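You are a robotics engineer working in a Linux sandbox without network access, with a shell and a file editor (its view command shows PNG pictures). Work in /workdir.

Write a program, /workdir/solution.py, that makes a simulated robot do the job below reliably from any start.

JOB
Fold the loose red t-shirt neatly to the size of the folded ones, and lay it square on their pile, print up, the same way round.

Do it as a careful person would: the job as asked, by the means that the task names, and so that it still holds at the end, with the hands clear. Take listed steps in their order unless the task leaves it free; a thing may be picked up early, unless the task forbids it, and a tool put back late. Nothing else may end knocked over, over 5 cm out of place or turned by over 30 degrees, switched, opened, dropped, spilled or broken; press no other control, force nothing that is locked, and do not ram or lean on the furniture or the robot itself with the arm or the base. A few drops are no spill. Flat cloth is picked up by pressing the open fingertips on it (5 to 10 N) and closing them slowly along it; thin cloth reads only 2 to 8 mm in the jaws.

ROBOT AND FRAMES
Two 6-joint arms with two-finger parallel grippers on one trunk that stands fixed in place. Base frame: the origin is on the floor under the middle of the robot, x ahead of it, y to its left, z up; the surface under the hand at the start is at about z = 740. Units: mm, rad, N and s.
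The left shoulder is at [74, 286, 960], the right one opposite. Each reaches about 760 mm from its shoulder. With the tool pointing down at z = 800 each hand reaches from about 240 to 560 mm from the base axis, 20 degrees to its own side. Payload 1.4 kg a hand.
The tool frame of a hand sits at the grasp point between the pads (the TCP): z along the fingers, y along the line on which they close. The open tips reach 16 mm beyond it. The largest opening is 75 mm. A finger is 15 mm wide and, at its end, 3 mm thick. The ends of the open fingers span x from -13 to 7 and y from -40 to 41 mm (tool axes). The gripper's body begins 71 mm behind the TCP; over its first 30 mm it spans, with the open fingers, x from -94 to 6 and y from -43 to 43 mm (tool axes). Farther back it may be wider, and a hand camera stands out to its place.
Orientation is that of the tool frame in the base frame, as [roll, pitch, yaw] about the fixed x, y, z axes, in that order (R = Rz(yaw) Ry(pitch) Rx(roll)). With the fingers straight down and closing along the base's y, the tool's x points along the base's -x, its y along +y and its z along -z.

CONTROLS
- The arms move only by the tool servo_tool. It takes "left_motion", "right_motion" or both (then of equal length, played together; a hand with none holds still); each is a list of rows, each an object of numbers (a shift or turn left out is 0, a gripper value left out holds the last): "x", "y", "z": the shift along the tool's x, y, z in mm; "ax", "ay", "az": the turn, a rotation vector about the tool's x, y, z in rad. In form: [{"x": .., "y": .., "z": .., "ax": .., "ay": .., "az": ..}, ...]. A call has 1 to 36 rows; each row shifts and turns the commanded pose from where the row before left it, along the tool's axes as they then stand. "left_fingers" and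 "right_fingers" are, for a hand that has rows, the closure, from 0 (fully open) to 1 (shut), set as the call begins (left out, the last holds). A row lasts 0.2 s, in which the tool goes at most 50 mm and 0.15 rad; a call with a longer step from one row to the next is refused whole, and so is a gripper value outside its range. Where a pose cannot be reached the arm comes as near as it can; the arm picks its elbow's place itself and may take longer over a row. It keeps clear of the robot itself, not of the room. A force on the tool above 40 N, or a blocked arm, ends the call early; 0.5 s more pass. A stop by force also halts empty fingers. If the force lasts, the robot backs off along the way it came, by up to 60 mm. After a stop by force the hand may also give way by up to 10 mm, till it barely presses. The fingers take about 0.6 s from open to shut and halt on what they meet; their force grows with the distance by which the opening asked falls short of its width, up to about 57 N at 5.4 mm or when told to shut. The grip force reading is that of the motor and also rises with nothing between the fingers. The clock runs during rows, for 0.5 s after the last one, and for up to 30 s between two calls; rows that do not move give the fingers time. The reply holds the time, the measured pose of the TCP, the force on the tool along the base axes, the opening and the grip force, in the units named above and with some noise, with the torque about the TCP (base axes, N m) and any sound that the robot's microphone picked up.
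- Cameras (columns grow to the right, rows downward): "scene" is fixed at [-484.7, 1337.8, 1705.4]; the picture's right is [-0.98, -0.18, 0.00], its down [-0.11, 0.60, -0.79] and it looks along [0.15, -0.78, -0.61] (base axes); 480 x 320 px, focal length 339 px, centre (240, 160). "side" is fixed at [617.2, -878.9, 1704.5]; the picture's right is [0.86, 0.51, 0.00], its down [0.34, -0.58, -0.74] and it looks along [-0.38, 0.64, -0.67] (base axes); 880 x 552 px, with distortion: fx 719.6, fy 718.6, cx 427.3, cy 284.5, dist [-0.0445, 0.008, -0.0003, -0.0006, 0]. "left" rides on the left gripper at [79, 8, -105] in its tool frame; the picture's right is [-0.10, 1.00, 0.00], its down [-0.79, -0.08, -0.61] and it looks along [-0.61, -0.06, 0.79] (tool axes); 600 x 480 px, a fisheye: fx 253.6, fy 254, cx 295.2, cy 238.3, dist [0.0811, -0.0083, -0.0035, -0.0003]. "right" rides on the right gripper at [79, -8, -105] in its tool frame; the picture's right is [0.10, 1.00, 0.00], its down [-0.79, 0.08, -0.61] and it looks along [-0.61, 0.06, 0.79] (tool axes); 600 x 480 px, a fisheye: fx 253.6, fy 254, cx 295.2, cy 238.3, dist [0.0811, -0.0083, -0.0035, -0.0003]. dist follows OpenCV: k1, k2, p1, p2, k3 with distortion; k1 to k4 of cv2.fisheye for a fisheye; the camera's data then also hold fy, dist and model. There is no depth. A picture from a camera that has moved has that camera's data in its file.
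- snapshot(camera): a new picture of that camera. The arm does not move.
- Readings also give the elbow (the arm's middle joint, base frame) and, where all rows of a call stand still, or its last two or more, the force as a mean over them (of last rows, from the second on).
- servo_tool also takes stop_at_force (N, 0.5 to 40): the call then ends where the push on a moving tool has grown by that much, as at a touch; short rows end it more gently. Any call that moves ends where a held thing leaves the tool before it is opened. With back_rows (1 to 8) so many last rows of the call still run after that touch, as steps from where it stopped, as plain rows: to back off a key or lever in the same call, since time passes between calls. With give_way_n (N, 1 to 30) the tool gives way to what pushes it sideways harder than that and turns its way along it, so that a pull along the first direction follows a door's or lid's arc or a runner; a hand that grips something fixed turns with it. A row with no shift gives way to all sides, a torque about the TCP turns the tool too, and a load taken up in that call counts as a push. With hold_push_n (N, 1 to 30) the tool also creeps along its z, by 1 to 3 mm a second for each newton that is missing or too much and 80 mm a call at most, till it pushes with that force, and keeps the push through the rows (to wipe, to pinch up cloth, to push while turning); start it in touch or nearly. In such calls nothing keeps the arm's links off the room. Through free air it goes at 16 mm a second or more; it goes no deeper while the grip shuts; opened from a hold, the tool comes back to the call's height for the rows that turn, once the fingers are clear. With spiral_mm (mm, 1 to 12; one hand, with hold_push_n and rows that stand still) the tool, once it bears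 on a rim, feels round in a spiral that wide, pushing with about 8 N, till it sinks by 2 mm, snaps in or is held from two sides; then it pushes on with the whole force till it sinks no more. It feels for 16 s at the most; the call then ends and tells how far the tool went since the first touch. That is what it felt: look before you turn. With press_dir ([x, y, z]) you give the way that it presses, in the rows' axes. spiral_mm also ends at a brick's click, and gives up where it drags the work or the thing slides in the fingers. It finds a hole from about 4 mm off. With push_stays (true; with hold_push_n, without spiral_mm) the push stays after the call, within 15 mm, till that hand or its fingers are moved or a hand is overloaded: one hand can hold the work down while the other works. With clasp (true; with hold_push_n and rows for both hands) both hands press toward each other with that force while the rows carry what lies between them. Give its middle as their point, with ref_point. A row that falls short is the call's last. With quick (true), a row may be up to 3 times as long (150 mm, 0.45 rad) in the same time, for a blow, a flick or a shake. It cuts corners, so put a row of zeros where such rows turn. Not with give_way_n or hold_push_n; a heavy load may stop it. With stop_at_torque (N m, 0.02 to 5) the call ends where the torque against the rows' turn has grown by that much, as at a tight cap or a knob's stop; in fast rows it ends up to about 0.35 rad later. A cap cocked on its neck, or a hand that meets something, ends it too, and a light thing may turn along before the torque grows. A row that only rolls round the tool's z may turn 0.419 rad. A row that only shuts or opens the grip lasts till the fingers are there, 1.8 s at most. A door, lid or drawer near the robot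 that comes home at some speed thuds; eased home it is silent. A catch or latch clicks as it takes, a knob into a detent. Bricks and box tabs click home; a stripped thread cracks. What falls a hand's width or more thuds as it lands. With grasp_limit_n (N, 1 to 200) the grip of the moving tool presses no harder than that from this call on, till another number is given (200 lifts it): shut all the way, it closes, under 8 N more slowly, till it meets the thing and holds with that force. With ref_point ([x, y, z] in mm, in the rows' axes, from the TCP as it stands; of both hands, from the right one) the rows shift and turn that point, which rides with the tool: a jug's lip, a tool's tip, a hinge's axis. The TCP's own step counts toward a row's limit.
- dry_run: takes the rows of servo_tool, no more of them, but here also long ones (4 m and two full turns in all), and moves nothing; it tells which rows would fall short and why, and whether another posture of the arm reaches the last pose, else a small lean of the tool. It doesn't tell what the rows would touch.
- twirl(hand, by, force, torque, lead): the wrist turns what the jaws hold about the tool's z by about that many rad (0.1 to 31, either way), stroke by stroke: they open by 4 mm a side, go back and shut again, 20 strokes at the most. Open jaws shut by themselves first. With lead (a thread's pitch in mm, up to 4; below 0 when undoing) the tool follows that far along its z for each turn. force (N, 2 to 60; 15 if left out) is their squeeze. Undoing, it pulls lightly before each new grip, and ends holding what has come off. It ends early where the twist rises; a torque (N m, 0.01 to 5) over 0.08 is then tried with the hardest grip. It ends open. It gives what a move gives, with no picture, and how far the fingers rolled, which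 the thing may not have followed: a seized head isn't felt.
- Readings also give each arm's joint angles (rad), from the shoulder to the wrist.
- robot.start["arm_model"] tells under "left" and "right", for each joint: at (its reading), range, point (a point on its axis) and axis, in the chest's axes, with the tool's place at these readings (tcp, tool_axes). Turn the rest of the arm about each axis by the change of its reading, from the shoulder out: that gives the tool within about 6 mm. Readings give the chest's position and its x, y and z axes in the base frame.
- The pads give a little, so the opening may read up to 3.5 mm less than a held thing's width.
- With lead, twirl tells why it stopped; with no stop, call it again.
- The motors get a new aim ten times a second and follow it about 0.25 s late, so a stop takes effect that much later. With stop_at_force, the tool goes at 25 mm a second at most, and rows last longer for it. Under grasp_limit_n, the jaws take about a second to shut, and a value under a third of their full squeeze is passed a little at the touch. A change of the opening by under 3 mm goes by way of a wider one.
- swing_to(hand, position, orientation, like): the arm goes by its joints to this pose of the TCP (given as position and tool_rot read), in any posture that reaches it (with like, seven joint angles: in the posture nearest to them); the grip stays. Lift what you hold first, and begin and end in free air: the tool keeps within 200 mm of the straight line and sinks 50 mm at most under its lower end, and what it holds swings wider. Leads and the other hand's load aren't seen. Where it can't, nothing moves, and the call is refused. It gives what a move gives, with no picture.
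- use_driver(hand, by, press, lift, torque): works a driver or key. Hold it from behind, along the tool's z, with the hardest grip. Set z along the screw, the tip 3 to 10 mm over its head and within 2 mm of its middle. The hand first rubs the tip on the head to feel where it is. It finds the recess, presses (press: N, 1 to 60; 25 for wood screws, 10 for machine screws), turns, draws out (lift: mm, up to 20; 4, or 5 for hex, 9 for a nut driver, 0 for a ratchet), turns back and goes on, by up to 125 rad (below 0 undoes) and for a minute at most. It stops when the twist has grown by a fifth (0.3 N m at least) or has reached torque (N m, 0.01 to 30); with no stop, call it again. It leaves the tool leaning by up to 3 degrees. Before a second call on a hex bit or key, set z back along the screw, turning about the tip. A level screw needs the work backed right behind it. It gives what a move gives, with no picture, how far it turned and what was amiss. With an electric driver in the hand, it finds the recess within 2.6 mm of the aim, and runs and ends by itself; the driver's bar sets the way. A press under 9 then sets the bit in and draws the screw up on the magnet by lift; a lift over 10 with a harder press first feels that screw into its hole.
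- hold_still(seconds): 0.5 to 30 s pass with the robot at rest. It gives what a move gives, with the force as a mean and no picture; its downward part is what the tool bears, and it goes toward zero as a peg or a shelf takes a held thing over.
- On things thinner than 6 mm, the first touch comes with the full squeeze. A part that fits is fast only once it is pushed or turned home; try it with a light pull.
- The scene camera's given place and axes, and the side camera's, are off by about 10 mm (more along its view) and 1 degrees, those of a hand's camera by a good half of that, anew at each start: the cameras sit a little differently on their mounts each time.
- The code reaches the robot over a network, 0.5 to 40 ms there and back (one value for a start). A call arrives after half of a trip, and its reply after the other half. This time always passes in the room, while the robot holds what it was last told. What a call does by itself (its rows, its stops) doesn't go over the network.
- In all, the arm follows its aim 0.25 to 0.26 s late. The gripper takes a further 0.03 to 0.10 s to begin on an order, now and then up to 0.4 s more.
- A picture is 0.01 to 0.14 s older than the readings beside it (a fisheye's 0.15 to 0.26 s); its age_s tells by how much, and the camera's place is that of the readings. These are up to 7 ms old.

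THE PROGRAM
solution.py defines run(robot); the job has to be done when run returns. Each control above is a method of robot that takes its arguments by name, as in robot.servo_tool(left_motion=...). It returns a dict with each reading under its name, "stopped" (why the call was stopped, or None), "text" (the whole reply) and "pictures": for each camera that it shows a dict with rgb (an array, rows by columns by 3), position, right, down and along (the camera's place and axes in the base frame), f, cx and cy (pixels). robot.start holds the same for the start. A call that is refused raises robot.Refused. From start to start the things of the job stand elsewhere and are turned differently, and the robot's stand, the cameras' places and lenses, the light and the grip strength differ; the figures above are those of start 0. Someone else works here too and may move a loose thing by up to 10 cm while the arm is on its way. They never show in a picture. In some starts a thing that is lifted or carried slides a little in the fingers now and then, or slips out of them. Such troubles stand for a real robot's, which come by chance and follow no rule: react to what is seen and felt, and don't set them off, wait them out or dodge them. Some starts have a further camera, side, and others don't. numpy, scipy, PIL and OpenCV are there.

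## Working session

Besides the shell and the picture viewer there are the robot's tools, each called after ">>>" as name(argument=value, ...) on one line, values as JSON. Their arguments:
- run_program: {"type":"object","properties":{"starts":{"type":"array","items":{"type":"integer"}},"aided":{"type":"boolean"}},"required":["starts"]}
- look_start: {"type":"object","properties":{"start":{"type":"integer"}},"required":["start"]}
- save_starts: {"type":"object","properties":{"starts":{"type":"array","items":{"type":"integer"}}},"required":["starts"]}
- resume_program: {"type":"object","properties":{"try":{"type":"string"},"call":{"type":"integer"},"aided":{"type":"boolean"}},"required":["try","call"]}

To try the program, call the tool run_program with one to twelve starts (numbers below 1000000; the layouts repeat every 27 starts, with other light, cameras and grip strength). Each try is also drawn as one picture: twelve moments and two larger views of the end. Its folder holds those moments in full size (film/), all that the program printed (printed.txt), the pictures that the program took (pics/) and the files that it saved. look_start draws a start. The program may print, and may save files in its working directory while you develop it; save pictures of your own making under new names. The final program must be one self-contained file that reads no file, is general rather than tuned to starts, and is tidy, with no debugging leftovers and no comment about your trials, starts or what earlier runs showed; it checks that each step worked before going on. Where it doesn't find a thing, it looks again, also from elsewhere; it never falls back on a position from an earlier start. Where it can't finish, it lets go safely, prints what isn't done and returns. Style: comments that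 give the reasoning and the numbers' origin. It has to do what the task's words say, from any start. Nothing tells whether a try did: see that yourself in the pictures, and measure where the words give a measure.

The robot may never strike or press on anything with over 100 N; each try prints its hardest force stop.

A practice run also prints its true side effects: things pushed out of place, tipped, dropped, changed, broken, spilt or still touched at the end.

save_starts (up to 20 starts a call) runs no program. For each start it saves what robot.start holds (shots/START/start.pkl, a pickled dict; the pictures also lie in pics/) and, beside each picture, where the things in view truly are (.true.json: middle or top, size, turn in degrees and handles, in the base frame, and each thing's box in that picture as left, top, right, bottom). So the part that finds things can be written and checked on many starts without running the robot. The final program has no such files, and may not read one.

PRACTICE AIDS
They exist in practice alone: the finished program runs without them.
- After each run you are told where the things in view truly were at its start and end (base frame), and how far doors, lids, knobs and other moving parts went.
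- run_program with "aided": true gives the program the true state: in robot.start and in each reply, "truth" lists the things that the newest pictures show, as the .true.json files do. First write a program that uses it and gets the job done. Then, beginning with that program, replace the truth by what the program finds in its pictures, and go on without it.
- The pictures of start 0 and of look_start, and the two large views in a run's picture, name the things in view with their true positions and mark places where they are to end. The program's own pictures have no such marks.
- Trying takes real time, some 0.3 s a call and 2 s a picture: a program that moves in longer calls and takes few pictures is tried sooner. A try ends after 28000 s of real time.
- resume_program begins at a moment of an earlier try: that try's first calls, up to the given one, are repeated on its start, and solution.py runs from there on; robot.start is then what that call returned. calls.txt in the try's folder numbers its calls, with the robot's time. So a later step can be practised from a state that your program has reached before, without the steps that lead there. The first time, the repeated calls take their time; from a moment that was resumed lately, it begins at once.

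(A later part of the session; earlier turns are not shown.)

```bash
cd /workdir; sed -n '/def put_on_pile/,/def inspect/p' /tmp/dev_029/p4_job.py; sed -n '/def trailing/,$p' /tmp/dev_029/p3_shapes.py; sed -n '/== put_on_pile/,$p' runs/029_start47/trace.txt | cut -c1-200 | grep -v "^ *{" | head -40
```

```text
    def put_on_pile(self):
        hands = self.hands
        self.find_pile(self.pile.origin)
        packet, size = self.packet_in(self.patch)
        before = self.look_aside(packet.origin)
        hands.travel({"left": (at((380, 220), 300), down(-50, 22))})
        points = packet.local(before.points)
        rear = before.seen & (points.sum(1) > 20)
        rear = points[rear], before.normals[rear] @ np.array([packet.u, packet.v]).T
        inward = unit(packet.u + packet.v)
        gap, bite = 46, 34
        spot = self.patch.farthest(-inward) + (bite - gap / 2) * inward
        grip = self.pinch({"right": (spot, lean(down(bearing(inward) - 90), inward, 16))}, gap)
        if not grip:
            raise Trouble("the packet was not caught")
        held, trailer = packet.local(spot + V.get("held", 16) * inward), Trailer(size)
        end = Frame(self.pile(4, 1), self.pile.angle)(*held)
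        def route(ahead):
            return trailer.route(packet, Frame(Frame(end, self.pile.angle - ahead)(*-held), self.pile.angle - ahead))
        def path_along(route):
            frames = trailer.frames(route)
            track = np.array([frame(*held) for frame in frames])
            to_go = np.r_[np.cumsum(np.linalg.norm(np.diff(track[::-1], axis=0), axis=1))[::-1], 0]
            heights = PILE + np.interp(to_go, (0, 25, 130, 330, 400), (18, 63, 63, V.get("cross", 52), 30))
            return [(at(xy, z), lean(down(frame.angle - 45), frame.u + frame.v, 35)) for xy, z, frame in zip(track, heights, frames)], frames, to_go
        first = route(3)
        path, frames, to_go = path_along(first)
        stop = max(np.searchsorted(-to_go, -370), np.searchsorted(-to_go, 100 - to_go[0]))
        hands.move({"right": path[:1]}, step=20)
        hands.follow({"right": path[1:stop + 1]}, step=18)
        self.held(["right"])
        def measure(model):
            now = self.look_aside(model.origin)
            frame, matched = align(now.points[now.seen], now.normals[now.seen], *rear, model, (45, 30, 20, 14, 10, 10))
            note("    model", model.origin, "%.1f" % model.angle, "seen", frame.origin, "%.1f" % frame.angle, matched, 3 * len(rear[0]), "start %.1f" % packet.angle, "tip", hands.tip("right")[:2] - hands.aim["right"][0][:2], size)
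            spy_side()
            return wrap(frame.angle - model.angle) if matched > 1.5 * len(rear[0]) else 2
        ahead = np.clip(measure(frames[stop]), -9, 9) + V.get("more", 1.5)
        share = np.clip((np.arange(len(first)) - stop) / (len(first) - 1 - stop) * 1.3, 0, 1)[:, None]
        path, frames, to_go = path_along(first + (route(ahead) - first) * share**2 * (3 - 2 * share))
        second = np.searchsorted(-to_go, -200)
        hands.follow({"right": path[stop + 1:second + 1]}, step=18)
        self.held(["right"])
        measure(frames[second])
        hands.follow({"right": path[second + 1:]}, step=18)
        self.held(["right"])
        hands.settle({"right": path[-1][0]}, within=3)
        hands.stay(["right"], gap=36)
        hands.move({"right": [(hands.aim["right"][0] + np.r_[-25 * unit(self.pile.u + self.pile.v), 30], None)]})
        hands.travel({"left": (at((380, 220), 300), down(-50, 22))})
        self.patch = self.patch_near(self.look_down(self.pile.origin), self.pile.origin, PILE + 12)
        spy_side()
        self.packet, size = self.packet_in(self.patch)
        note("    result", self.pile.local(self.packet.origin), wrap(self.packet.angle - self.pile.angle), size, self.size)

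    def attempt(self, step):
        """Do a step; where it does not work, let go, look again and begin it anew."""
        for tries_left in (2, 1, 0):
            try:
                return step()
            except Trouble as trouble:
                note("    TROUBLE", trouble); print(step.__name__, trouble)
                if not tries_left:
                    raise
            self.let_go()
            if self.patch:
                self.see(self.patch.centre)

    STEPS = ("survey", "first_fold", "second_fold", "turn_strip", "cross_fold", "put_on_pile")
== put_on_pile after call 157
158 t=185.0 r=1169 put_on_pile.find_pile.look_down.travel | r n5 [ 517 -389  257] off[-6  2  3] F[-3  0 -2] g74.7 
160 t=189.4 r=1177 put_on_pile.find_pile.look_down.travel | r n17 [ 513 -427  254] off[-2 -2 -1] F[0 0 0] g74.7 
162 t=191.6 r=1184 put_on_pile.look_aside.travel | l n6 [531  52 251] off[-7  4  1] F[-2  1 -2] g74.5 
164 t=193.8 r=1189 put_on_pile.travel | l n6 [382 221 298] off[ 2  1 -2] F[2 0 1] g74.5 
165 t=196.0 r=1193 put_on_pile.pinch.approach.travel | r n8 [521 -97  77] off[-7 -6  3] F[0 0 0] g45.8 
    drift right [527.8 -91.1] [-5.  14.5]
167 t=197.4 r=1199 put_on_pile.pinch.pinch.touch.travel | r n2 [523 -80  32] off[ 0 -3  9] F[1 0 1] g45.8 
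168 t=198.1 r=1209 put_on_pile.pinch.pinch.touch.settle | r n1 [522 -77  21] off[-1 -3  8] F[0 1 0] g45.8 
169 t=200.3 r=1243 put_on_pile.pinch.pinch.touch.stay.stay | r n8 [522 -74   8] off[ 0  0 -6] F[-3 -2  4] g45.9 
171 t=203.8 r=1304 put_on_pile.pinch.pinch.stay.stay | r n1 [534 -61   7] off[11 12 -7] F[-2  0  6] g7.0 
172 t=204.6 r=1318 put_on_pile.pinch.pinch.lift_off | r n1 [531 -61   9] off[  9  12 -10] F[3 1 2] g7.0 
173 t=205.8 r=1339 put_on_pile | r n3 [526 -87  57] off[-12  -8 -13] F[ 1  1 -1] g6.8 
174 t=209.0 r=1430 put_on_pile | r n13 [ 642 -235   64] off[-13  -5 -16] F[ 2  0 -1] g6.5 
175 t=210.9 r=1466 put_on_pile.measure.look_aside.travel | l n7 [535 -40 251] off[-3  5  2] F[-2  2 -1] g74.5 
    model [ 639.9 -118.1] 51.0 seen [ 641.4 -145.1] 49.7 279.0 342 start 9.4 tip [-13.2  -5.8] [214.9 219.6]
    side picture, call 177
178 t=213.9 r=1502 put_on_pile | r n9 [ 581 -378   84] off[-12  -1 -15] F[-2  2 -1] g6.5 
179 t=215.0 r=1515 put_on_pile.measure.look_aside.travel | l n3 [ 475 -117  252] off[2 4 3] F[-3  2 -2] g74.5 
    model [ 616.6 -267. ] 31.5 seen [ 611.6 -296.1] 27.5 261.0 342 start 9.4 tip [-12.2  -1.4] [214.9 219.6]
    side picture, call 181
182 t=218.5 r=1573 put_on_pile | r n12 [ 437 -491   59] off[-4 -1  0] F[ 2 -1  1] g6.6 
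183 t=219.3 r=1585 put_on_pile.settle | r n1 [ 437 -491   59] off[-7 -2  0] F[ 1 -1  0] g6.6 
184 t=220.0 r=1595 put_on_pile.settle | r n1 [ 438 -491   59] off[-9 -3  1] F[0 0 2] g6.6 
185 t=220.8 r=1606 put_on_pile.settle | r n1 [ 438 -489   59] off[-11  -3   1] F[0 1 1] g6.6 
187 t=222.1 r=1629 put_on_pile.stay.stay | r n1 [ 439 -491   58] off[-10  -4   0] F[0 1 0] g35.5 
    side picture, call 189
190 t=223.3 r=1644 put_on_pile | r n1 [ 419 -504   71] off[-11   0 -16] F[-1  0 -1] g35.5 
191 t=225.4 r=1648 put_on_pile.travel | l n8 [382 220 297] off[ 2  0 -3] F[2 0 1] g74.5 
192 t=228.6 r=1650 put_on_pile.look_down.travel | r n13 [ 513 -396  238] off[ -9  -5 -16] F[0 0 0] g74.5 
194 t=233.1 r=1656 put_on_pile.look_down.travel | r n17 [ 506 -433  249] off[-8 -6 -5] F[2 0 1] g74.5 
    side picture, call 196
    result [ 3.4 -7.7] 4.374906886423901 [220.6 212.4] [216.4 182.2]
    TRUTH ('own_corners', [[613.0, -351.0, 792.0], [607.0, -420.0, 791.0], [539.0, -364.0, 794.0], [551.0, -421.0, 787.0]]) ('neck', [604.0, -404.0, 787.0]) ('top_z', 822.0) ('corners', [[406.0, -321.
```

```bash
cd /workdir; ls; ls dev; wc -l dev/p*.py; cat dev/p0_base.py dev/p1_view.py
```

```text
dev
pics
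runs
shots
solution.py
start0
view
ab.py
aid.py
ba.py
c1.py
cf.sh
crop.py
cross.py
dbg.py
e1.py
e2.py
e3.py
e4.py
e5.py
e6.py
e7.py
fake.py
fake2.py
fin.py
final.sh
fit.py
fit1.py
flap.py
geo.py
head.py
lay.py
ld.py
lib0.py
m1.py
mk.py
old
osheet.py
p0_base.py
p1_view.py
p2_motion.py
p3_shapes.py
p4_job.py
p5_run.py
pile.py
pnp.pkl
pnp.py
row.sh
sheet.py
show.py
sides.py
sum.sh
tags.py
tanch.py
tcal.py
tcol.py
tcorner.py
tfit.py
tfront.py
them.py
tlow.py
top.py
tpat.py
tr.py
treach.py
tsurvey.py
tsurvey2.py
ttrans.py
var.py
  172 dev/p0_base.py
  278 dev/p1_view.py
  180 dev/p2_motion.py
  135 dev/p3_shapes.py
  446 dev/p4_job.py
   16 dev/p5_run.py
    6 dev/pile.py
   70 dev/pnp.py
 1303 total
"""Fold the loose t-shirt and lay it on the pile of folded ones.

The shirt lies print up, and has to end with its sides folded behind and print and collar on top:
  1. Both hands take it along the line of its right crease, lift it and lay it down on its face.
     The right side falls in behind, and a folded-over sleeve falls open.
  2. They fold the other side in by its cuff and hem.
  3. They turn the strip collar first to the robot, and roll the shoulders over onto the hem.
  4. The right hand draws the packet onto the pile by a corner.
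Everything is measured with the hand cameras, which are first calibrated on the shirt itself.
Lengths are in mm; angles are in degrees, except for joint angles and rotation vectors.
"""
import time
from contextlib import contextmanager, suppress

import cv2
import numpy as np
from scipy.spatial import ConvexHull, cKDTree
from scipy.spatial.transform import Rotation

HANDS = ("left", "right")
SIDE = {"left": 1.0, "right": -1.0}     # sign of each arm's y
TABLE = 740.0                           # height of the table top
TIP = np.array([-3.0, 0.0, 16.0])       # middle between the ends of the fingers, in tool axes
OPEN = 75.0                             # largest opening of the jaws
UP = np.array([0.0, 0.0, 1.0])


# ---------------------------------------------------------------- geometry

def turn(vector):
    return cv2.Rodrigues(np.asarray(vector, float))[0]


def turn_of(R):
    return Rotation.from_matrix(R).as_rotvec()


def unit(v):
    v = np.asarray(v, float)
    return v / np.maximum(np.linalg.norm(v, axis=-1, keepdims=True), 1e-9)


def heading(degrees):
    return np.array([np.cos(np.radians(degrees)), np.sin(np.radians(degrees))])


def bearing(v):
    return float(np.degrees(np.arctan2(v[1], v[0])))


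def wrap(degrees):
    return (degrees + 180.0) % 360.0 - 180.0


def at(xy, height):
    return np.array([xy[0], xy[1], TABLE + height], float)


def down(yaw=0.0, tilt=0.0):
    """Fingers down and closing across the yaw; tilt swings their ends toward the yaw."""
    return turn(UP * np.radians(yaw)) @ turn([0, -np.radians(tilt), 0]) @ np.diag([-1.0, 1.0, -1.0])


def lean(R, toward, degrees):
    """R with the fingers' ends swung toward a level direction."""
    return turn(np.cross(unit([toward[0], toward[1], 0.0]), UP) * np.radians(degrees)) @ R


def blend(a, b, t):
    """The pose a share t of the way from a to b."""
    return a[0] + (b[0] - a[0]) * t, a[1] @ turn(turn_of(a[1].T @ b[1]) * t)


class Frame:
    """Level axes: u along the angle, v to its left."""

    def __init__(self, origin, angle):
        self.origin, self.angle = np.array(origin, float), float(angle)
        self.u, self.v = heading(angle), heading(angle + 90)

    def __call__(self, u, v):
        return self.origin + np.multiply.outer(u, self.u) + np.multiply.outer(v, self.v)

    def local(self, points):
        return (np.asarray(points)[..., :2] - self.origin) @ np.array([self.u, self.v]).T


# ---------------------------------------------------------------- the arms' geometry

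class Arm:
    """One arm's kinematics, with the errors of its joint readings and of its camera's mount."""

    # Expected size of the errors: six joint zeros (rad), sag of the three pitch joints
    # (rad per N m), turn (rad) and shift (mm) of the camera on the hand, shift (mm) of the whole arm.
    SPREAD = np.r_[[0.008] * 3, [0.04] * 3, [0.002] * 3, [0.012] * 3, [4.0] * 3, [8.0] * 3]

    def __init__(self, model, chest):
        self.used = used = [i for i, axis in enumerate(model["axis"]) if np.any(axis)]
        self.q0 = np.array(model["at"])[used]
        self.axis = unit(np.array(model["axis"])[used])
        self.point = P = np.array(model["point"])[used] + chest
        self.range = np.array(model["range"])[used]
        self.tcp, self.R0 = np.array(model["tcp"]) + chest, np.array(model["tool_axes"]).T
        self.base = P[0, :2]
        wrist = P[5] + self.axis[5] * ((P[4] - P[5]) @ self.axis[5])    # where the last two axes meet
        self.wrist = self.R0.T @ (wrist - self.tcp)
        self.links = [np.linalg.norm(P[1, :2] - self.base), np.linalg.norm(P[2] - P[1]),
                      np.linalg.norm(P[3] - P[2]), np.linalg.norm(wrist - P[3])]
        self.bend0 = self.q0[3] - self.posture(self.tcp, self.R0)[1]
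        self.error = np.zeros(len(self.SPREAD))
        self.table_blue = 0.05          # how blue the table looks to this hand's camera; its pictures raise it

    def chain(self, q):
        """TCP, tool axes, and every joint's point and axis at these angles."""
        R, t, points, axes = np.eye(3), np.zeros(3), [], []
        for axis, point, angle in zip(self.axis, self.point, q - self.q0):
            points.append(R @ point + t)
            axes.append(R @ axis)
            step = turn(axis * angle)
            t, R = t + R @ (point - step @ point), R @ step
        return R @ self.tcp + t, R @ self.R0, np.array(points), np.array(axes)

    def angles(self, tcp, R, q):
        """The joint angles near q that give this pose."""
        for _ in range(12):
            p, Q, points, axes = self.chain(q)
            miss = np.r_[tcp - p, 200 * turn_of(R @ Q.T)]
            if np.abs(miss).max() < 0.5:
                break
            J = np.vstack([np.cross(axes, p - points).T, 200 * axes.T])
            q = q + np.clip(np.linalg.solve(J.T @ J + 20 * np.eye(6), J.T @ miss), -0.5, 0.5)
        return q

    def correction(self, q, error=None):
        """Shift of the TCP and turn of the hand from where they are read to where they are."""
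        error = self.error if error is None else error
        p, R, points, axes = self.chain(q)
        # Rough masses (kg) of upper arm, forearm, wrist and hand; the fitted sag takes up their scale.
        masses = ((0.7, (points[1] + points[2]) / 2), (0.8, (points[2] + points[3]) / 2), (0.4, points[4]), (0.8, points[5]))
        torque = [sum(np.cross(c - points[j], -UP) @ axes[j] * m * 0.0098 for m, c in masses[j - 1:]) for j in (1, 2, 3)]
        p2, R2 = self.chain(q + error[:6] + np.r_[0, error[6:9] * torque, 0, 0])[:2]
        return p2 - p + error[15:], R2 @ R.T

    def posture(self, tcp, R):
        """Shoulder-to-wrist span, wrist bend and hand roll that this pose asks for."""
        offset, upper, fore, last = self.links
        c = tcp + R @ self.wrist
        out = np.append(unit(c[:2] - self.base), 0.0)
        pitch = np.arctan2(R[:, 2] @ out, -R[2, 2])
        r = np.linalg.norm(c[:2] - self.base) - offset - last * np.sin(pitch)
        h = c[2] + last * np.cos(pitch) - self.point[1, 2]
        span = np.hypot(r, h)
        rise = np.arctan2(h, r) - np.arccos(np.clip((fore**2 + span**2 - upper**2) / (2 * fore * span), -1, 1))
        hinge = out * np.cos(pitch) + UP * np.sin(pitch)
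        return span, rise - pitch, np.arctan2(hinge @ R[:, 1], -hinge @ R[:, 0])

    def lean_needed(self, tip, R):
        """Least outward lean (degrees) that keeps the elbow and the wrist off their limits."""
        for degrees in range(0, 80, 2):
            Q = lean(R, tip[:2] - self.base, degrees)
            span, bend, _ = self.posture(tip - Q @ TIP, Q)
            if span < self.links[1] + self.links[2] - 12 and abs(bend + self.bend0) < self.range[3, 1] - 0.05:
                return degrees
        return 80

    def within_roll(self, tip, R):
        """R, rolled back by as much as it would take the last joint past its limit."""
        limit = self.range[5, 1] - 0.08
        for _ in range(2):      # the wrist lies off the tool's axis, so rolling shifts it a little
            roll = self.posture(tip - R @ TIP, R)[2]
            R = R @ turn(UP * (np.clip(roll, -limit, limit) - roll))
        return R


# ---------------------------------------------------------------- pictures

RED = 0.15          # (R - G) / (R + G) is about 0.35 on the shirts and below 0 on the table
CLOTH = 5.5         # height at which the outline of flat cloth is seen
APEX = np.array([5.5, 2.1, 16.0])   # the corner of a finger's end that its camera sees (y from the jaw's face)
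# A finger's cross-sections as (z, x from, x to, thickness); they fix what it hides.
FINGER = ((16, -13, 5, 3), (-20, -22, 6, 14), (-55, -40, 6, 34), (-75, -40, 6, 34))


class View:
    """A hand camera's picture with the readings that go with it."""

    def __init__(self, hand, arm, picture, reading):
        self.hand, self.arm, self.lens = hand, arm, picture
        self.rgb = picture["rgb"]
        self.q = np.array(reading[hand + "_joint angles"])[arm.used]
        self.tcp = np.array(reading[hand + "_position"], float)
        self.tool = Rotation.from_euler("xyz", reading[hand + "_tool_rot"]).as_matrix()
        self.gap = reading[hand + "_finger_gap"]
        axes = Rotation.from_matrix(np.array([picture[k] for k in ("right", "down", "along")]).T).as_matrix()
        self.mount = self.tool.T @ (np.asarray(picture["position"]) - self.tcp), self.tool.T @ axes
        self.own = np.zeros(6)          # what this one picture is off by beyond the arm's errors
        self.place()
        colour = cv2.GaussianBlur(self.rgb.astype(np.float32), (0, 0), 0.9)
        r, g, b = cv2.split(colour)
        self.red = (r - g) / (r + g + 14)
        self.light = g
        # The table is the bluest large thing in view, by 0.05 to 0.2 as the camera's colour cast has it.
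        blue = (b - r) / (b + r + 14)
        arm.table_blue = max(arm.table_blue, np.percentile(np.where(self.unhidden() & (g > 30), blue, -1), 90))
        self.blue = blue - (0.65 * arm.table_blue - 0.025)      # above 0 on the table, below on grey and white

    def mounted(self, error):
        return self.mount[0] + error[12:15], turn(error[9:12]) @ self.mount[1]

    def pose(self, error=None):
        error = self.arm.error if error is None else error
        shift, rotation = self.arm.correction(self.q, error)
        position, axes = self.mounted(error)
        tool = rotation @ self.tool
        return self.tcp + shift + tool @ position + self.own[3:], turn(self.own[:3]) @ tool @ axes

    def place(self):
        self.position, self.axes = self.pose()

    def pixels(self, rays):
        """Fisheye projection of directions in camera axes."""
        k, across = self.lens["dist"], np.hypot(rays[..., 0], rays[..., 1]) + 1e-9
        t = np.minimum(np.arctan2(across, rays[..., 2]), 1.5)
        scale = t * (1 + t**2 * (k[0] + t**2 * (k[1] + t**2 * (k[2] + t**2 * k[3])))) / across
        return np.stack([self.lens["cx"] + self.lens["f"] * scale * rays[..., 0],
                         self.lens["cy"] + self.lens["fy"] * scale * rays[..., 1]], -1)

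    def rays(self, pixels):
        k = self.lens["dist"]
        a = (pixels - [self.lens["cx"], self.lens["cy"]]) / [self.lens["f"], self.lens["fy"]]
        t = bent = np.linalg.norm(a, axis=-1, keepdims=True) + 1e-9
        for _ in range(8):
            t = bent / (1 + t**2 * (k[0] + t**2 * (k[1] + t**2 * (k[2] + t**2 * k[3]))))
        return np.concatenate([a * np.sin(t) / bent, np.cos(t)], -1)

    def project(self, points):
        return self.pixels((points - self.position) @ self.axes)

    def ground(self, rays, height):
        """Where rays (camera axes) meet the level plane at this height over the table."""
        d = rays @ self.axes.T
        return self.position[:2] + d[..., :2] * ((TABLE + height - self.position[2]) / np.minimum(d[..., 2], -1e-3))[..., None]

    def on_hand(self, points, error=None):
        """Pixels of points given in tool axes."""
        position, axes = self.mounted(self.arm.error if error is None else error)
        return self.pixels((points - position) @ axes)

    def unhidden(self):
        """Mask of the pixels inside the lens's circle that the hand itself does not cover."""
        hidden = np.zeros(self.rgb.shape[:2], np.uint8)
        for side in (-1, 1):
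            corners = [[x, side * (self.gap / 2 + y), z] for z, x0, x1, w in FINGER for x in (x0, x1) for y in (0, w)]
            cv2.fillConvexPoly(hidden, cv2.convexHull(self.on_hand(np.array(corners, float)).astype(np.int32)), 1)
        top = int(self.on_hand(np.array([6.0, 0.0, -55.0]))[1])
        hidden[top:] = 1
        margin = 5 if self.arm.error.any() else 13      # the camera's mount is 10 px off until calibrated
        hidden = cv2.dilate(hidden, cv2.getStructuringElement(cv2.MORPH_ELLIPSE, (2 * margin + 1,) * 2))
        lens = np.zeros_like(hidden)
        cv2.circle(lens, (int(self.lens["cx"]), int(self.lens["cy"])), 292, 1, -1)
        lens[:3] = lens[:, :3] = lens[:, -3:] = 0
        return (lens > 0) & (hidden == 0)

    def edges(self):
        """Rays to the red's border, rays a pixel farther out, and whether table (else print) lies there."""
        def sample(image, p):
            return cv2.remap(image.astype(np.float32), p[None].astype(np.float32), None, cv2.INTER_LINEAR)[0]
        mask = cv2.morphologyEx((self.red > RED).astype(np.uint8), cv2.MORPH_OPEN, np.ones((3, 3), np.uint8))
        found = [c[::2, 0] for c in cv2.findContours(mask, cv2.RETR_LIST, cv2.CHAIN_APPROX_NONE)[0] if len(c) > 12]
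        p = np.vstack(found + [np.zeros((1, 2))]).astype(float)
        smooth = cv2.GaussianBlur(np.clip(self.red, -0.1, 0.4), (0, 0), 1.3)
        out = -unit(np.c_[sample(cv2.Sobel(smooth, -1, 1, 0), p), sample(cv2.Sobel(smooth, -1, 0, 1), p)])
        inner, outer = sample(self.red, p - 3 * out), sample(self.red, p + 3 * out)
        for _ in range(2):      # slide each point to where the redness is halfway between its sides
            slope = np.maximum(sample(self.red, p - out) - sample(self.red, p + out), 0.04) / 2
            p += out * np.clip((sample(self.red, p) - (inner + outer) / 2) / slope, -1, 1)[:, None]
        lighter = sample(self.light, p + 2 * out) / (sample(self.light, p - 3 * out) + 1)
        table = (sample(self.blue, p + 4 * out) > -0.015) & (sample(self.light, p + 4 * out) > 18)
        white = ~table & (lighter > 1.5) & (sample(self.light, p + 2 * out) > 110)
        keep = (table | white) & (inner > RED + 0.03) & (sample(self.unhidden(), p) > 0.99) & (sample(self.blue, p - 3 * out) < -0.05)
        return self.rays(p[keep]), self.rays((p + out)[keep]), table[keep]


def fingertips(views):
    """Pixels of both fingers' ends. Only the fingers stay dark in every one of a hand's pictures."""
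    bright = np.max([v.rgb.max(2) for v in views], 0).astype(np.float32)
    tips = []
    for side in (-1, 1):
        x, y = views[0].on_hand(APEX * [1, side, 1] + [0, side * views[0].gap / 2, 0]).astype(int)
        window = bright[y - 30:y + 45, x - 35:x + 35]
        dark = (window < (np.percentile(window, 8) + np.median(window[:12])) / 2).astype(np.uint8)
        _, label, stats, _ = cv2.connectedComponentsWithStats(dark)
        rows, columns = np.nonzero(label == 1 + np.argmax(stats[1:, cv2.CC_STAT_AREA]))
        end = rows <= rows.min() + 2
        tips.append([x - 35 + columns[end].mean(), y - 30 + rows.min() - 0.5])
    return np.array(tips)


def calibrate(views, arms, region):
    """Fit the arms' errors so that all pictures put the shirt's outline and print in the same place.

    Returns each picture's median misfit in mm."""
    size = len(Arm.SPREAD)
    first = {hand: i * size for i, hand in enumerate(HANDS)}
    spread = np.r_[Arm.SPREAD, Arm.SPREAD, np.tile([0.003] * 3 + [0.7] * 3, len(views))]
    edges = [v.edges() for v in views]
    seen = {hand: fingertips([v for v in views if v.hand == hand]) for hand in HANDS}
    for gate in (45, 35, 25, 18, 12, 8, 6, 4, 4, 3, 3):
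        state = np.r_[arms["left"].error, arms["right"].error, np.concatenate([v.own for v in views])]
        H, g = np.diag(spread**-2), -state / spread**2
        clouds = []
        for i, (view, (rays, beyond, table)) in enumerate(zip(views, edges)):
            # How the camera turns and shifts with each unknown.
            moves = np.zeros((6, len(state)))
            moves[:, 2 * size + 6 * i:2 * size + 6 * i + 6] = np.eye(6)
            for k, step in enumerate(np.diag(Arm.SPREAD * 0.05)):
                position, axes = view.pose(view.arm.error + step)
                moves[:, first[view.hand] + k] = np.r_[turn_of(axes @ view.axes.T), position - view.position] / step[k]
            # The hands are read right to a few millimetres, whatever their turn.
            arm_only = moves.copy()
            arm_only[:, 2 * size:] = arm_only[:, first[view.hand] + 9:first[view.hand] + 15] = 0
            shift = view.arm.correction(view.q)[0]
            J = arm_only[3:] + np.cross(arm_only[:3].T, view.tcp + shift - view.position).T
            H += J.T @ J * 0.05
            g -= J.T @ shift * 0.05
            p = view.ground(rays, CLOTH)
            reach = np.c_[p - view.position[:2], np.full(len(p), TABLE + CLOTH - view.position[2])]
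            use = (np.linalg.norm(reach[:, :2], axis=1) < -1.6 * reach[:, 2]) & region(p, gate + 15) & (table | (gate <= 8))
            along = view.ground(unit(rays + 0.004 * np.cross(rays, unit(beyond - rays))), CLOTH) - p
            normal = unit(along[:, ::-1] * [1, -1])
            pixel = ((view.ground(beyond, CLOTH) - p) * normal).sum(1)
            normal *= np.sign(pixel)[:, None]
            parallax = (reach[:, :2] * normal).sum(1) / -reach[:, 2]
            lifted = np.c_[normal, parallax]
            J = np.c_[np.cross(reach, lifted), lifted]
            clouds.append([x[use] for x in (p, normal, table, J, pixel, parallax)] + [moves])
        keys = [np.c_[p, gate * 1.5 * normal, 1e3 * table] for p, normal, table, *_ in clouds]
        misfits = [[] for _ in views]
        for b, (pb, nb, _, Jb, sb, hb, mb) in enumerate(clouds):
            tree = cKDTree(keys[b])
            for a, (pa, na, table, Ja, sa, ha, ma) in enumerate(clouds):
                if a == b or min(len(pa), len(pb)) < 20:
                    continue
                distance, j = tree.query(keys[a], distance_upper_bound=gate + 2)
                i = np.nonzero(np.isfinite(distance))[0]
                j = j[i]
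                miss = ((pa[i] - pb[j]) * unit(na[i] + nb[j])).sum(1)
                # Folded edges stand up to 10 mm higher than flat ones, so unlike viewing angles count less.
                noise = 0.3 + 0.25 * (sa[i]**2 + sb[j]**2) + (np.where(table[i], 4, 1) * (ha[i] - hb[j]))**2 + (gate / 4)**2 * (gate > 4)
                weight = 0.3 / len(views) / (noise + miss**2)
                J, moves = np.c_[Ja[i], -Jb[j]], np.vstack([ma, mb])
                H += moves.T @ (J.T * weight @ J) @ moves
                g -= moves.T @ (J.T @ (weight * miss))
                misfits[a].append(np.abs(miss))
        for hand in HANDS:
            view = next(v for v in views if v.hand == hand)
            ends = np.array([APEX * [1, side, 1] + [0, side * view.gap / 2, 0] for side in (-1, 1)])
            now = view.on_hand(ends).ravel()
            J = np.zeros((4, len(state)))
            for k, step in enumerate(np.diag(Arm.SPREAD * 0.05)):
                J[:, first[hand] + k] = (view.on_hand(ends, view.arm.error + step).ravel() - now) / step[k]
            H += J.T @ J
            g += J.T @ (seen[hand].ravel() - now)
        state += np.linalg.solve(H, g)
        for hand in HANDS:
            arms[hand].error = state[first[hand]:first[hand] + size].copy()
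        for view, own in zip(views, state[2 * size:].reshape(-1, 6)):
            view.own = own.copy()
            view.place()
    return [np.median(np.concatenate(m + [[9.0]])) for m in misfits]


GRID = 2.0                                              # mm per cell of the plan of the table
PLAN_X, PLAN_Y = np.arange(80, 900, GRID), np.arange(-760, 640, GRID)


def densify(polygon, spacing=3.0):
    """Evenly spaced points of a closed anticlockwise polygon, and its outward normals there."""
    closed = np.vstack([polygon, polygon[:1]])
    length = np.r_[0, np.cumsum(np.linalg.norm(np.diff(closed, axis=0), axis=1))]
    s = np.arange(0, length[-1], spacing)
    points = np.c_[np.interp(s, length, closed[:, 0]), np.interp(s, length, closed[:, 1])]
    along = unit(np.roll(points, -2, 0) - np.roll(points, 2, 0))
    return points, along[:, ::-1] * [1, -1]


class Patch:
    """One connected red area on the table: its outline, and the cells of white print in it."""

    def __init__(self, contour, white, table):
        corner = [PLAN_X[0], PLAN_Y[0]]
        polygon = contour[:, 0, ::-1] * GRID + corner
        if cv2.contourArea(polygon.astype(np.float32), oriented=True) < 0:
            polygon = polygon[::-1]
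        points, self.normals = densify(np.mean([np.roll(polygon, k, 0) for k in (-1, 0, 1)], 0))
        self.points = points + self.normals * GRID / 2       # contours run through the border cells' middles
        inside = cv2.drawContours(np.zeros(white.shape, np.uint8), [contour], -1, 1, -1)
        cells = np.argwhere(inside) * GRID + corner
        self.area, self.centre = len(cells) * GRID**2, cells.mean(0)
        # White specks along the outline are glare on its edge, not print.
        self.print = np.argwhere(cv2.erode(inside, np.ones((7, 7), np.uint8)) & white) * GRID + corner
        # Where no table shows beyond the outline and its shadow, it is only the end of the view.
        beyond = np.array([(self.points + mm * self.normals - corner) / GRID for mm in (5, 9, 14)])
        beyond = np.clip(beyond, 0, np.array(table.shape) - 1).astype(int)
        self.seen = table[beyond[..., 0], beyond[..., 1]].any(0)

    def farthest(self, direction):
        reach = self.points @ unit(direction)
        return self.points[reach > reach.max() - 1.5].mean(0)

    def depth(self, point):
        """Distance of a point from the outline, positive inside."""
        return cv2.pointPolygonTest(self.points.astype(np.float32), (float(point[0]), float(point[1])), True)


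def plan(views, height):
    """Masks over the plan's cells at this height: red, bare table and white print."""
    cells = np.stack(np.meshgrid(PLAN_X, PLAN_Y, [TABLE + height], indexing="ij"), -1)[:, :, 0]
    red, table, white = np.zeros((3,) + cells.shape[:2], bool)
    for view in views:
        pixels = view.project(cells).astype(np.float32)
        redness, blueness, light, free = (cv2.remap(image.astype(np.float32), pixels, None, cv2.INTER_LINEAR)
                                          for image in (view.red, view.blue, view.light, view.unhidden()))
        free = (free > 0.99) & (np.linalg.norm(cells[..., :2] - view.position[:2], axis=-1) < 2.2 * (view.position[2] - TABLE))
        is_red, is_blue = free & (redness > RED), free & (redness < RED) & (blueness > 0)
        if not is_red.any() or not is_blue.any():
            continue
        red |= is_red
        white |= free & ~is_red & (blueness < 0.02) & (light > 1.6 * np.median(light[is_red]))
        table |= is_blue & (light > 0.4 * np.median(light[is_blue]))
    return red, table, white


def patches(views, height=CLOTH):
    """The red areas that the views show, largest first, as seen at this height over the table."""
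    red, table, white = plan(views, height)
    # A raised edge hides the table behind it from one side only: what any view shows as table is table.
    cloth, kernel = (red & ~table).astype(np.uint8), np.ones((3, 3), np.uint8)
    cloth = cv2.morphologyEx(cv2.morphologyEx(cloth, cv2.MORPH_CLOSE, kernel), cv2.MORPH_OPEN, kernel)
    contours = cv2.findContours(cloth, cv2.RETR_EXTERNAL, cv2.CHAIN_APPROX_NONE)[0]
    found = [Patch(c, white, table) for c in contours if cv2.contourArea(c) * GRID**2 > 4000]
    return sorted(found, key=lambda patch: -patch.area)


def front_edge(views):
    """The x at which the table top begins."""
    table = cv2.morphologyEx(plan(views, 0.0)[1].astype(np.uint8), cv2.MORPH_OPEN, np.ones((7, 7), np.uint8))
    _, label, stats, _ = cv2.connectedComponentsWithStats(table)
    table = (label == 1 + np.argmax(stats[1:, cv2.CC_STAT_AREA]))[:, np.abs(PLAN_Y) < 400]
    return float(np.percentile(PLAN_X[np.argmax(table[:, table.any(0)], 0)], 40))
```

```bash
cd /workdir; cat dev/p2_motion.py dev/p3_shapes.py
```

```text
# ---------------------------------------------------------------- moving the hands

class Trouble(Exception):
    """A step did not work."""


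class Hands:
    """Moves of both arms. A pose is (point between the fingers' ends, tool axes), as they truly stand."""

    HOVER = 14.0        # height over the cloth's support from which a hand feels its way down
    TRAVEL = 75.0       # height of the fingertips on the way; the tape gun is 58 mm high
    SQUEEZE = 25        # N; holds the shirt's weight many times over

    def __init__(self, robot):
        self.robot, self.reading = robot, dict(robot.start)
        chest = np.array(robot.start["chest position"])
        self.arms = {hand: Arm(robot.start["arm_model"][hand], chest) for hand in HANDS}
        self.sent, self.aim = {}, {}        # the commanded pose as the robot reckons it, and in truth
        for hand in HANDS:
            self.adopt(hand, self.read(hand))

    def angles(self, hand):
        return np.array(self.reading[hand + "_joint angles"])[self.arms[hand].used]

    def read(self, hand):
        return np.array(self.reading[hand + "_position"], float), Rotation.from_euler("xyz", self.reading[hand + "_tool_rot"]).as_matrix()

    def corrected(self, hand, pose):
        shift, rotation = self.arms[hand].correction(self.angles(hand))
        return pose[0] + shift + rotation @ pose[1] @ TIP, rotation @ pose[1]

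    def tip(self, hand):
        return self.corrected(hand, self.read(hand))[0]

    def holds(self, hand):
        """Shut jaws read under 1 mm when empty."""
        return 1.0 < self.reading[hand + "_finger_gap"] < 20

    def adopt(self, hand, sent):
        self.sent[hand], self.aim[hand] = sent, self.corrected(hand, sent)

    def believe(self, hand, tip):
        """Take the command to stand at this point: pressing moves it by an amount that is not told."""
        self.adopt(hand, (self.sent[hand][0] + tip - self.aim[hand][0], self.sent[hand][1]))

    def servo(self, rows, gap, options):
        arguments = dict(options)
        for hand in rows:
            arguments[hand + "_motion"] = [dict(zip(("x", "y", "z", "ax", "ay", "az"), map(float, row))) for row in rows[hand]]
            opening = gap.get(hand) if isinstance(gap, dict) else gap
            if opening is not None:
                arguments[hand + "_fingers"] = float(1 - opening / OPEN)
        try:
            self.reading.update(self.robot.servo_tool(**arguments))
            why = self.reading["stopped"] or ("out of reach" in self.reading["text"] and "out of reach")
        except self.robot.Refused as refusal:
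            why = str(refusal)
        if why:
            for hand in rows:
                self.adopt(hand, self.read(hand))
            raise Trouble("a move was cut short: %s" % why)

    def stay(self, hands, rows=1, gap=None, **options):
        self.servo({hand: np.zeros((rows, 6)) for hand in hands}, gap, options)

    def commands(self, hand, path):
        """The poses to command for a path: leaned outward where reach asks for it, with the arm's errors undone."""
        arm, index = self.arms[hand], np.arange(len(path))
        leans, poses = np.zeros(len(path)), path
        for _ in range(2):      # the joints' limits hold for the poses as read, which the first round finds
            leans += [arm.lean_needed(tip, R) for tip, R in poses]
            leans = (leans - 4 * np.abs(index - index[:, None])).max(1)     # eased in and out over the neighbours
            q, poses = self.angles(hand), []
            for (tip, R), degrees in zip(path, leans):
                R = lean(R, tip[:2] - arm.base, degrees)
                q = arm.angles(tip - R @ TIP, R, q)
                shift, rotation = arm.correction(q)
                poses.append((tip - shift + (rotation.T @ R - R) @ TIP, arm.within_roll(tip, rotation.T @ R)))
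        return [self.sent[hand]] + [(tip - R @ TIP, R) for tip, R in poses]

    def follow(self, paths, gap=None, step=46.0, **options):
        """Take the hands along their paths, in step with each other, at most step mm a row."""
        count = max(len(path) for path in paths.values())
        paths = {hand: self.commands(hand, path + path[-1:] * (count - len(path))) for hand, path in paths.items()}
        cost = np.max([[max(np.linalg.norm(b[0] - a[0]) / step, np.linalg.norm(turn_of(a[1].T @ b[1])) / 0.14, 1e-3)
                        for a, b in zip(path, path[1:])] for path in paths.values()], 0)
        total = np.r_[0, np.cumsum(cost)]
        marks = np.interp(np.linspace(0, total[-1], int(np.ceil(total[-1])) + 1)[1:], total, np.arange(count + 1))
        for first in range(0, len(marks), 36):
            rows = {hand: [] for hand in paths}
            for hand, path in paths.items():
                for mark in marks[first:first + 36]:
                    i = min(int(mark), count - 1)
                    (p0, R0), (p1, R1) = self.sent[hand], blend(path[i], path[i + 1], mark - i)
                    rows[hand].append(np.r_[R0.T @ (p1 - p0), turn_of(R0.T @ R1)])
                    self.sent[hand] = p1, R1
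            self.servo(rows, gap, options)
        for hand in paths:
            self.adopt(hand, self.sent[hand])

    def move(self, goals, **options):
        """Straight moves through a list of poses for each hand; axes left out stay as they are."""
        paths = {}
        for hand, poses in goals.items():
            paths[hand], last = [], self.aim[hand]
            for tip, R in poses:
                pose = np.array(tip, float), last[1] if R is None else R
                paths[hand] += [blend(last, pose, t) for t in (0.25, 0.5, 0.75, 1.0)]
                last = pose
        self.follow(paths, **options)

    def travel(self, goals, gap=None, clear=0.0):
        """Go to poses by way of a height that clears everything on the table."""
        level = TABLE + clear + self.TRAVEL
        raised = lambda tip: np.r_[tip[:2], max(tip[2], level)]
        self.move({hand: [(raised(self.aim[hand][0]), None), (raised(tip), R), (tip, R)] for hand, (tip, R) in goals.items()}, gap=gap)

    def settle(self, goals, within=2.5):
        """Joint friction leaves a hand some millimetres off: command the rest."""
        for _ in range(3):
            misses = {hand: tip - self.tip(hand) for hand, tip in goals.items()}
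            if max(np.abs(miss * [1, 1, 0.6]).max() for miss in misses.values()) < within:
                break
            self.follow({hand: [(self.aim[hand][0] + 0.85 * miss, self.aim[hand][1])] for hand, miss in misses.items()})

    def upright(self, hand, xy, yaw):
        """The steepest tool that reaches a spot with both fingertips level, closing as nearly across yaw as may be."""
        arm = self.arms[hand]
        outward = bearing(xy - arm.base)
        off = np.clip(wrap(yaw - outward), -110, 110)       # the hand rolls 118 degrees either way
        for share in (1.0, 0.8, 0.6, 0.4, 0.2, 0.0):
            for tilt in range(0, 42 if share < 0.5 else 26, 2):
                R = down(outward + off * share, tilt if abs(off * share) < 90 else -tilt)
                if not any(arm.lean_needed(at(xy, z), R) for z in (-15, 30)):
                    return R
        raise Trouble("the %s hand does not reach %s" % (hand, np.round(xy)))

    def touch(self, spots, gap, force, height=0.0):
        """Set the fingertips down on spots (hand: point, axes) and press."""
        self.travel({hand: (at(xy, height + self.HOVER + 3), R) for hand, (xy, R) in spots.items()}, gap, height)
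        self.settle({hand: at(xy, height + self.HOVER) for hand, (xy, R) in spots.items()})
        self.stay(spots, 8, hold_push_n=force)

    def lift_off(self, hands, by):
        """End a press and rise; the command then lies about 10 mm under the cloth."""
        for hand in hands:
            self.believe(hand, np.r_[self.aim[hand][0][:2], self.tip(hand)[2] - 10])
        self.move({hand: [(self.aim[hand][0] + UP * (by + 10), None)] for hand in hands}, step=25)
        for hand in hands:
            self.believe(hand, self.tip(hand) + UP * 3)

    def pinch(self, spots, gap, force=5, height=0.0):
        """Pinch up the cloth at spots. Returns the hands that hold nothing."""
        self.touch(spots, gap, force, height)
        self.stay(spots, gap=0, hold_push_n=force, grasp_limit_n=self.SQUEEZE)
        self.lift_off(spots, 12)
        return [hand for hand in spots if not self.holds(hand)]

    def wipe(self, track, force, stops=(0.2, 0.55, 1.0), step=20.0):
        """Slide pressing hands along track(t), t from 0 to 1, making up at each stop what they lag."""
        lead = {hand: self.aim[hand][0][:2] - xy for hand, (xy, R) in track(0.0).items()}
        lag = {hand: xy - self.tip(hand)[:2] for hand, (xy, R) in track(0.0).items()}
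        for t0, t1 in zip((0.0,) + stops, stops):
            paths = {hand: [] for hand in lead}
            for share in np.linspace(0, 1, 6)[1:]:
                for hand, (xy, R) in track(t0 + (t1 - t0) * share).items():
                    paths[hand].append((np.r_[xy + lead[hand] + lag[hand] * min(1, 2 * share), self.aim[hand][0][2]], R))
            self.follow(paths, step=step, hold_push_n=force)
            for hand, (xy, R) in track(t1).items():
                lead[hand], lag[hand] = lead[hand] + lag[hand], xy - self.tip(hand)[:2]

    def look(self, hands=HANDS):
        time.sleep(0.4)     # a picture is up to 0.26 s old, and the arm has to be at rest in it
        views = []
        for hand in hands:
            self.reading.update(self.robot.snapshot(camera=hand))
            views.append(View(hand, self.arms[hand], self.reading["pictures"][hand], self.reading))
        return views


# ---------------------------------------------------------------- shapes

# Half the outline of the flat shirt in mm, measured in pictures of it: u runs from the hem to
# the neck, where it is 0. Neck, collar tip, shoulder, cuff's top and bottom, armpit, hem corner.
HALF = np.array([(1, 0), (4, 30), (15, 54), (2, 72), (-11, 100), (-30, 150), (-52, 200), (-88, 265),
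                 (-181, 210), (-171, 175), (-420, 175)], float)
CUFF, ARMPIT, HEM = HALF[7], HALF[9], HALF[10]
PATTERN, PATTERN_NORMALS = densify(np.vstack([HALF, HALF[:0:-1] * [1, -1]]))


def align(points, normals, model, model_normals, frame, gates):
    """Move a frame till a model outline, given in it, lies on observed outline points.

    Returns the frame and how many millimetres of the model's outline are matched."""
    for gate in gates:
        tree = cKDTree(np.c_[frame.local(points), 1.2 * gate * normals @ np.array([frame.u, frame.v]).T])
        distance, nearest = tree.query(np.c_[model, 1.2 * gate * model_normals], distance_upper_bound=gate)
        i = np.nonzero(np.isfinite(distance))[0]
        if len(i) < 12:
            return frame, 0.0
        p, n = model[i], model_normals[i]
        middle = p.mean(0)
        miss = ((frame.local(points[nearest[i]]) - p) * n).sum(1)
        J = np.c_[n, (p - middle)[:, 0] * n[:, 1] - (p - middle)[:, 1] * n[:, 0]]
        weight = 1 / (1 + (4 * miss / gate)**2)
        du, dv, angle = np.linalg.solve(J.T * weight @ J + np.diag([0.3, 0.3, 1000]), J.T @ (weight * miss))
        frame = Frame(Frame(frame(*(middle + [du, dv])), frame.angle + np.degrees(angle))(*-middle), frame.angle + np.degrees(angle))
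    return frame, 3.0 * np.sum(np.abs(miss) < 5)


def fit_shirt(patch, frame, part=lambda u, v: u < np.inf, gates=(60, 45, 35, 25, 18, 12, 10, 10)):
    """The frame of the pattern, or of a part of it, that lies best on a patch's outline."""
    use = part(*PATTERN.T)
    return align(patch.points[patch.seen], patch.normals[patch.seen], PATTERN[use], PATTERN_NORMALS[use], frame, gates)


def find_shirt(patch):
    """The pattern's frame, whichever way the shirt lies: folded-over parts simply find no match."""
    guesses = (Frame(patch.centre - heading(angle) * HEM[0] * 0.45, angle) for angle in range(0, 360, 20))
    return max((fit_shirt(patch, guess) for guess in guesses), key=lambda fit: fit[1])


def drift(old, new, spot, count):
    """How far the count outline points nearest to a spot have shifted between two looks; None if they differ."""
    near = np.nonzero(new.seen)[0]
    near = near[np.argsort(np.linalg.norm(new.points[near] - spot, axis=1))[:count]]
    frame, matched = align(old.points, old.normals, new.points[near] - spot, new.normals[near], Frame(spot, 0), (40, 28, 20, 14, 10))
    return spot - frame.origin if matched > max(60, 1.5 * len(near)) else None


def line_through(points, outward):
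    """A frame on the straight line through most of the points, its u across the line, near the bearing outward."""
    if len(points) < 10:
        raise Trouble("an edge of the shirt is not to be seen")
    out = Frame(points.mean(0), outward)
    u, v = out.local(points).T
    weight = 1.0 * (u > np.percentile(u, 80) - 60)
    for _ in range(8):
        slope, offset = np.polyfit(v, u, 1, w=weight)
        weight = 1 / np.hypot(1, (u - offset - slope * v) / 2)
    return Frame(out(offset, 0), outward - np.degrees(np.arctan(slope)))


def straight_edge(patch, frame, side, span):
    """The line of the outline that faces side (u, v), within a span across that way."""
    outward, across = frame.angle + bearing(side), frame.local(patch.points) @ np.abs(side[::-1])
    facing = patch.seen & (patch.normals @ heading(outward) > 0.75)
    return line_through(patch.points[facing & (across > span[0]) & (across < span[1])], outward)


def crossing(a, b):
    """Where two lines meet."""
    return np.linalg.solve([a.u, b.u], [a.u @ a.origin, b.u @ b.origin])


def mirrored(point, line):
    """A point's image in the line through a frame's origin across its u."""
    return point - 2 * line.local(point)[0] * line.u


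def rectangle(patch, toward):
    """Centre frame and size (length, width) of the box round a patch, its u the side nearest to a bearing."""
    def spans(angle):
        return np.percentile(Frame((0, 0), angle).local(patch.points), (4, 96), axis=0)
    angle = min(toward + np.arange(-45, 45, 0.5), key=lambda a: np.prod(np.diff(spans(a), axis=0)))
    low, high = spans(angle)
    return Frame(Frame((0, 0), angle)(*(low + high) / 2), angle), high - low


def patch_near(views, near, height):
    """The red area that covers a spot, or else lies nearest to it."""
    found = patches(views, height)
    if not found:
        raise Trouble("no shirt is to be seen")
    return max(found, key=lambda patch: patch.depth(near))


def packet_in(patch):
    """Frame (u toward the collar) and size of a folded shirt: its print lies toward its fold."""
    if len(patch.print) < 400:      # a quarter of the print's cells
        raise Trouble("the print is not to be seen on top")
    return rectangle(patch, bearing(patch.centre - patch.print.mean(0)))


def arc(start, end, R):
    """Poses that carry an edge over a fold: flatter than a half circle, so that the cloth stays slack."""
    t = np.linspace(0, 1, 11)[1:]
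    along = 0.5 * t + 0.25 * (1 - np.cos(np.pi * t))
    heights = 12 + 8 * t + 0.33 * np.linalg.norm(end - start) * np.abs(np.sin(np.pi * t))**0.8
    return [(at(start + (end - start) * share, height), R) for share, height in zip(along, heights)]


def between(a, b, t, pivot):
    """The frame a share t of the way from a to b, with its point pivot going straight."""
    angle = a.angle + wrap(b.angle - a.angle) * t
    return Frame(Frame(a(*pivot) + (b(*pivot) - a(*pivot)) * t, angle)(*-np.array(pivot)), angle)


def trailing(start, goal):
    """Frames at the corner by which a packet is drawn from start to goal.

    The packet follows like a trailer whose axle lies two thirds along its diagonal,
    so that axle has to run on a curve that begins and ends along the diagonal."""
    diagonal = 43.0
    axle = 160 * heading(diagonal)
    a, d = start(*axle), goal(*axle)
    # Turning early and ending on a long bend keeps the corner leading while the packet climbs the pile.
    b = a - 0.12 * np.linalg.norm(d - a) * heading(start.angle + diagonal)
    c = d + 0.48 * np.linalg.norm(d - a) * heading(goal.angle + diagonal)
    t = np.linspace(0, 1, 61)[:, None]**1.5
    points = (1 - t)**3 * a + 3 * t * (1 - t)**2 * b + 3 * t**2 * (1 - t) * c + t**3 * d
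    behind = (1 - t)**2 * (a - b) + 2 * t * (1 - t) * (b - c) + t**2 * (c - d)
    return [Frame(Frame(p, bearing(q) - diagonal)(*-axle), bearing(q) - diagonal) for p, q in zip(points, behind)]
```

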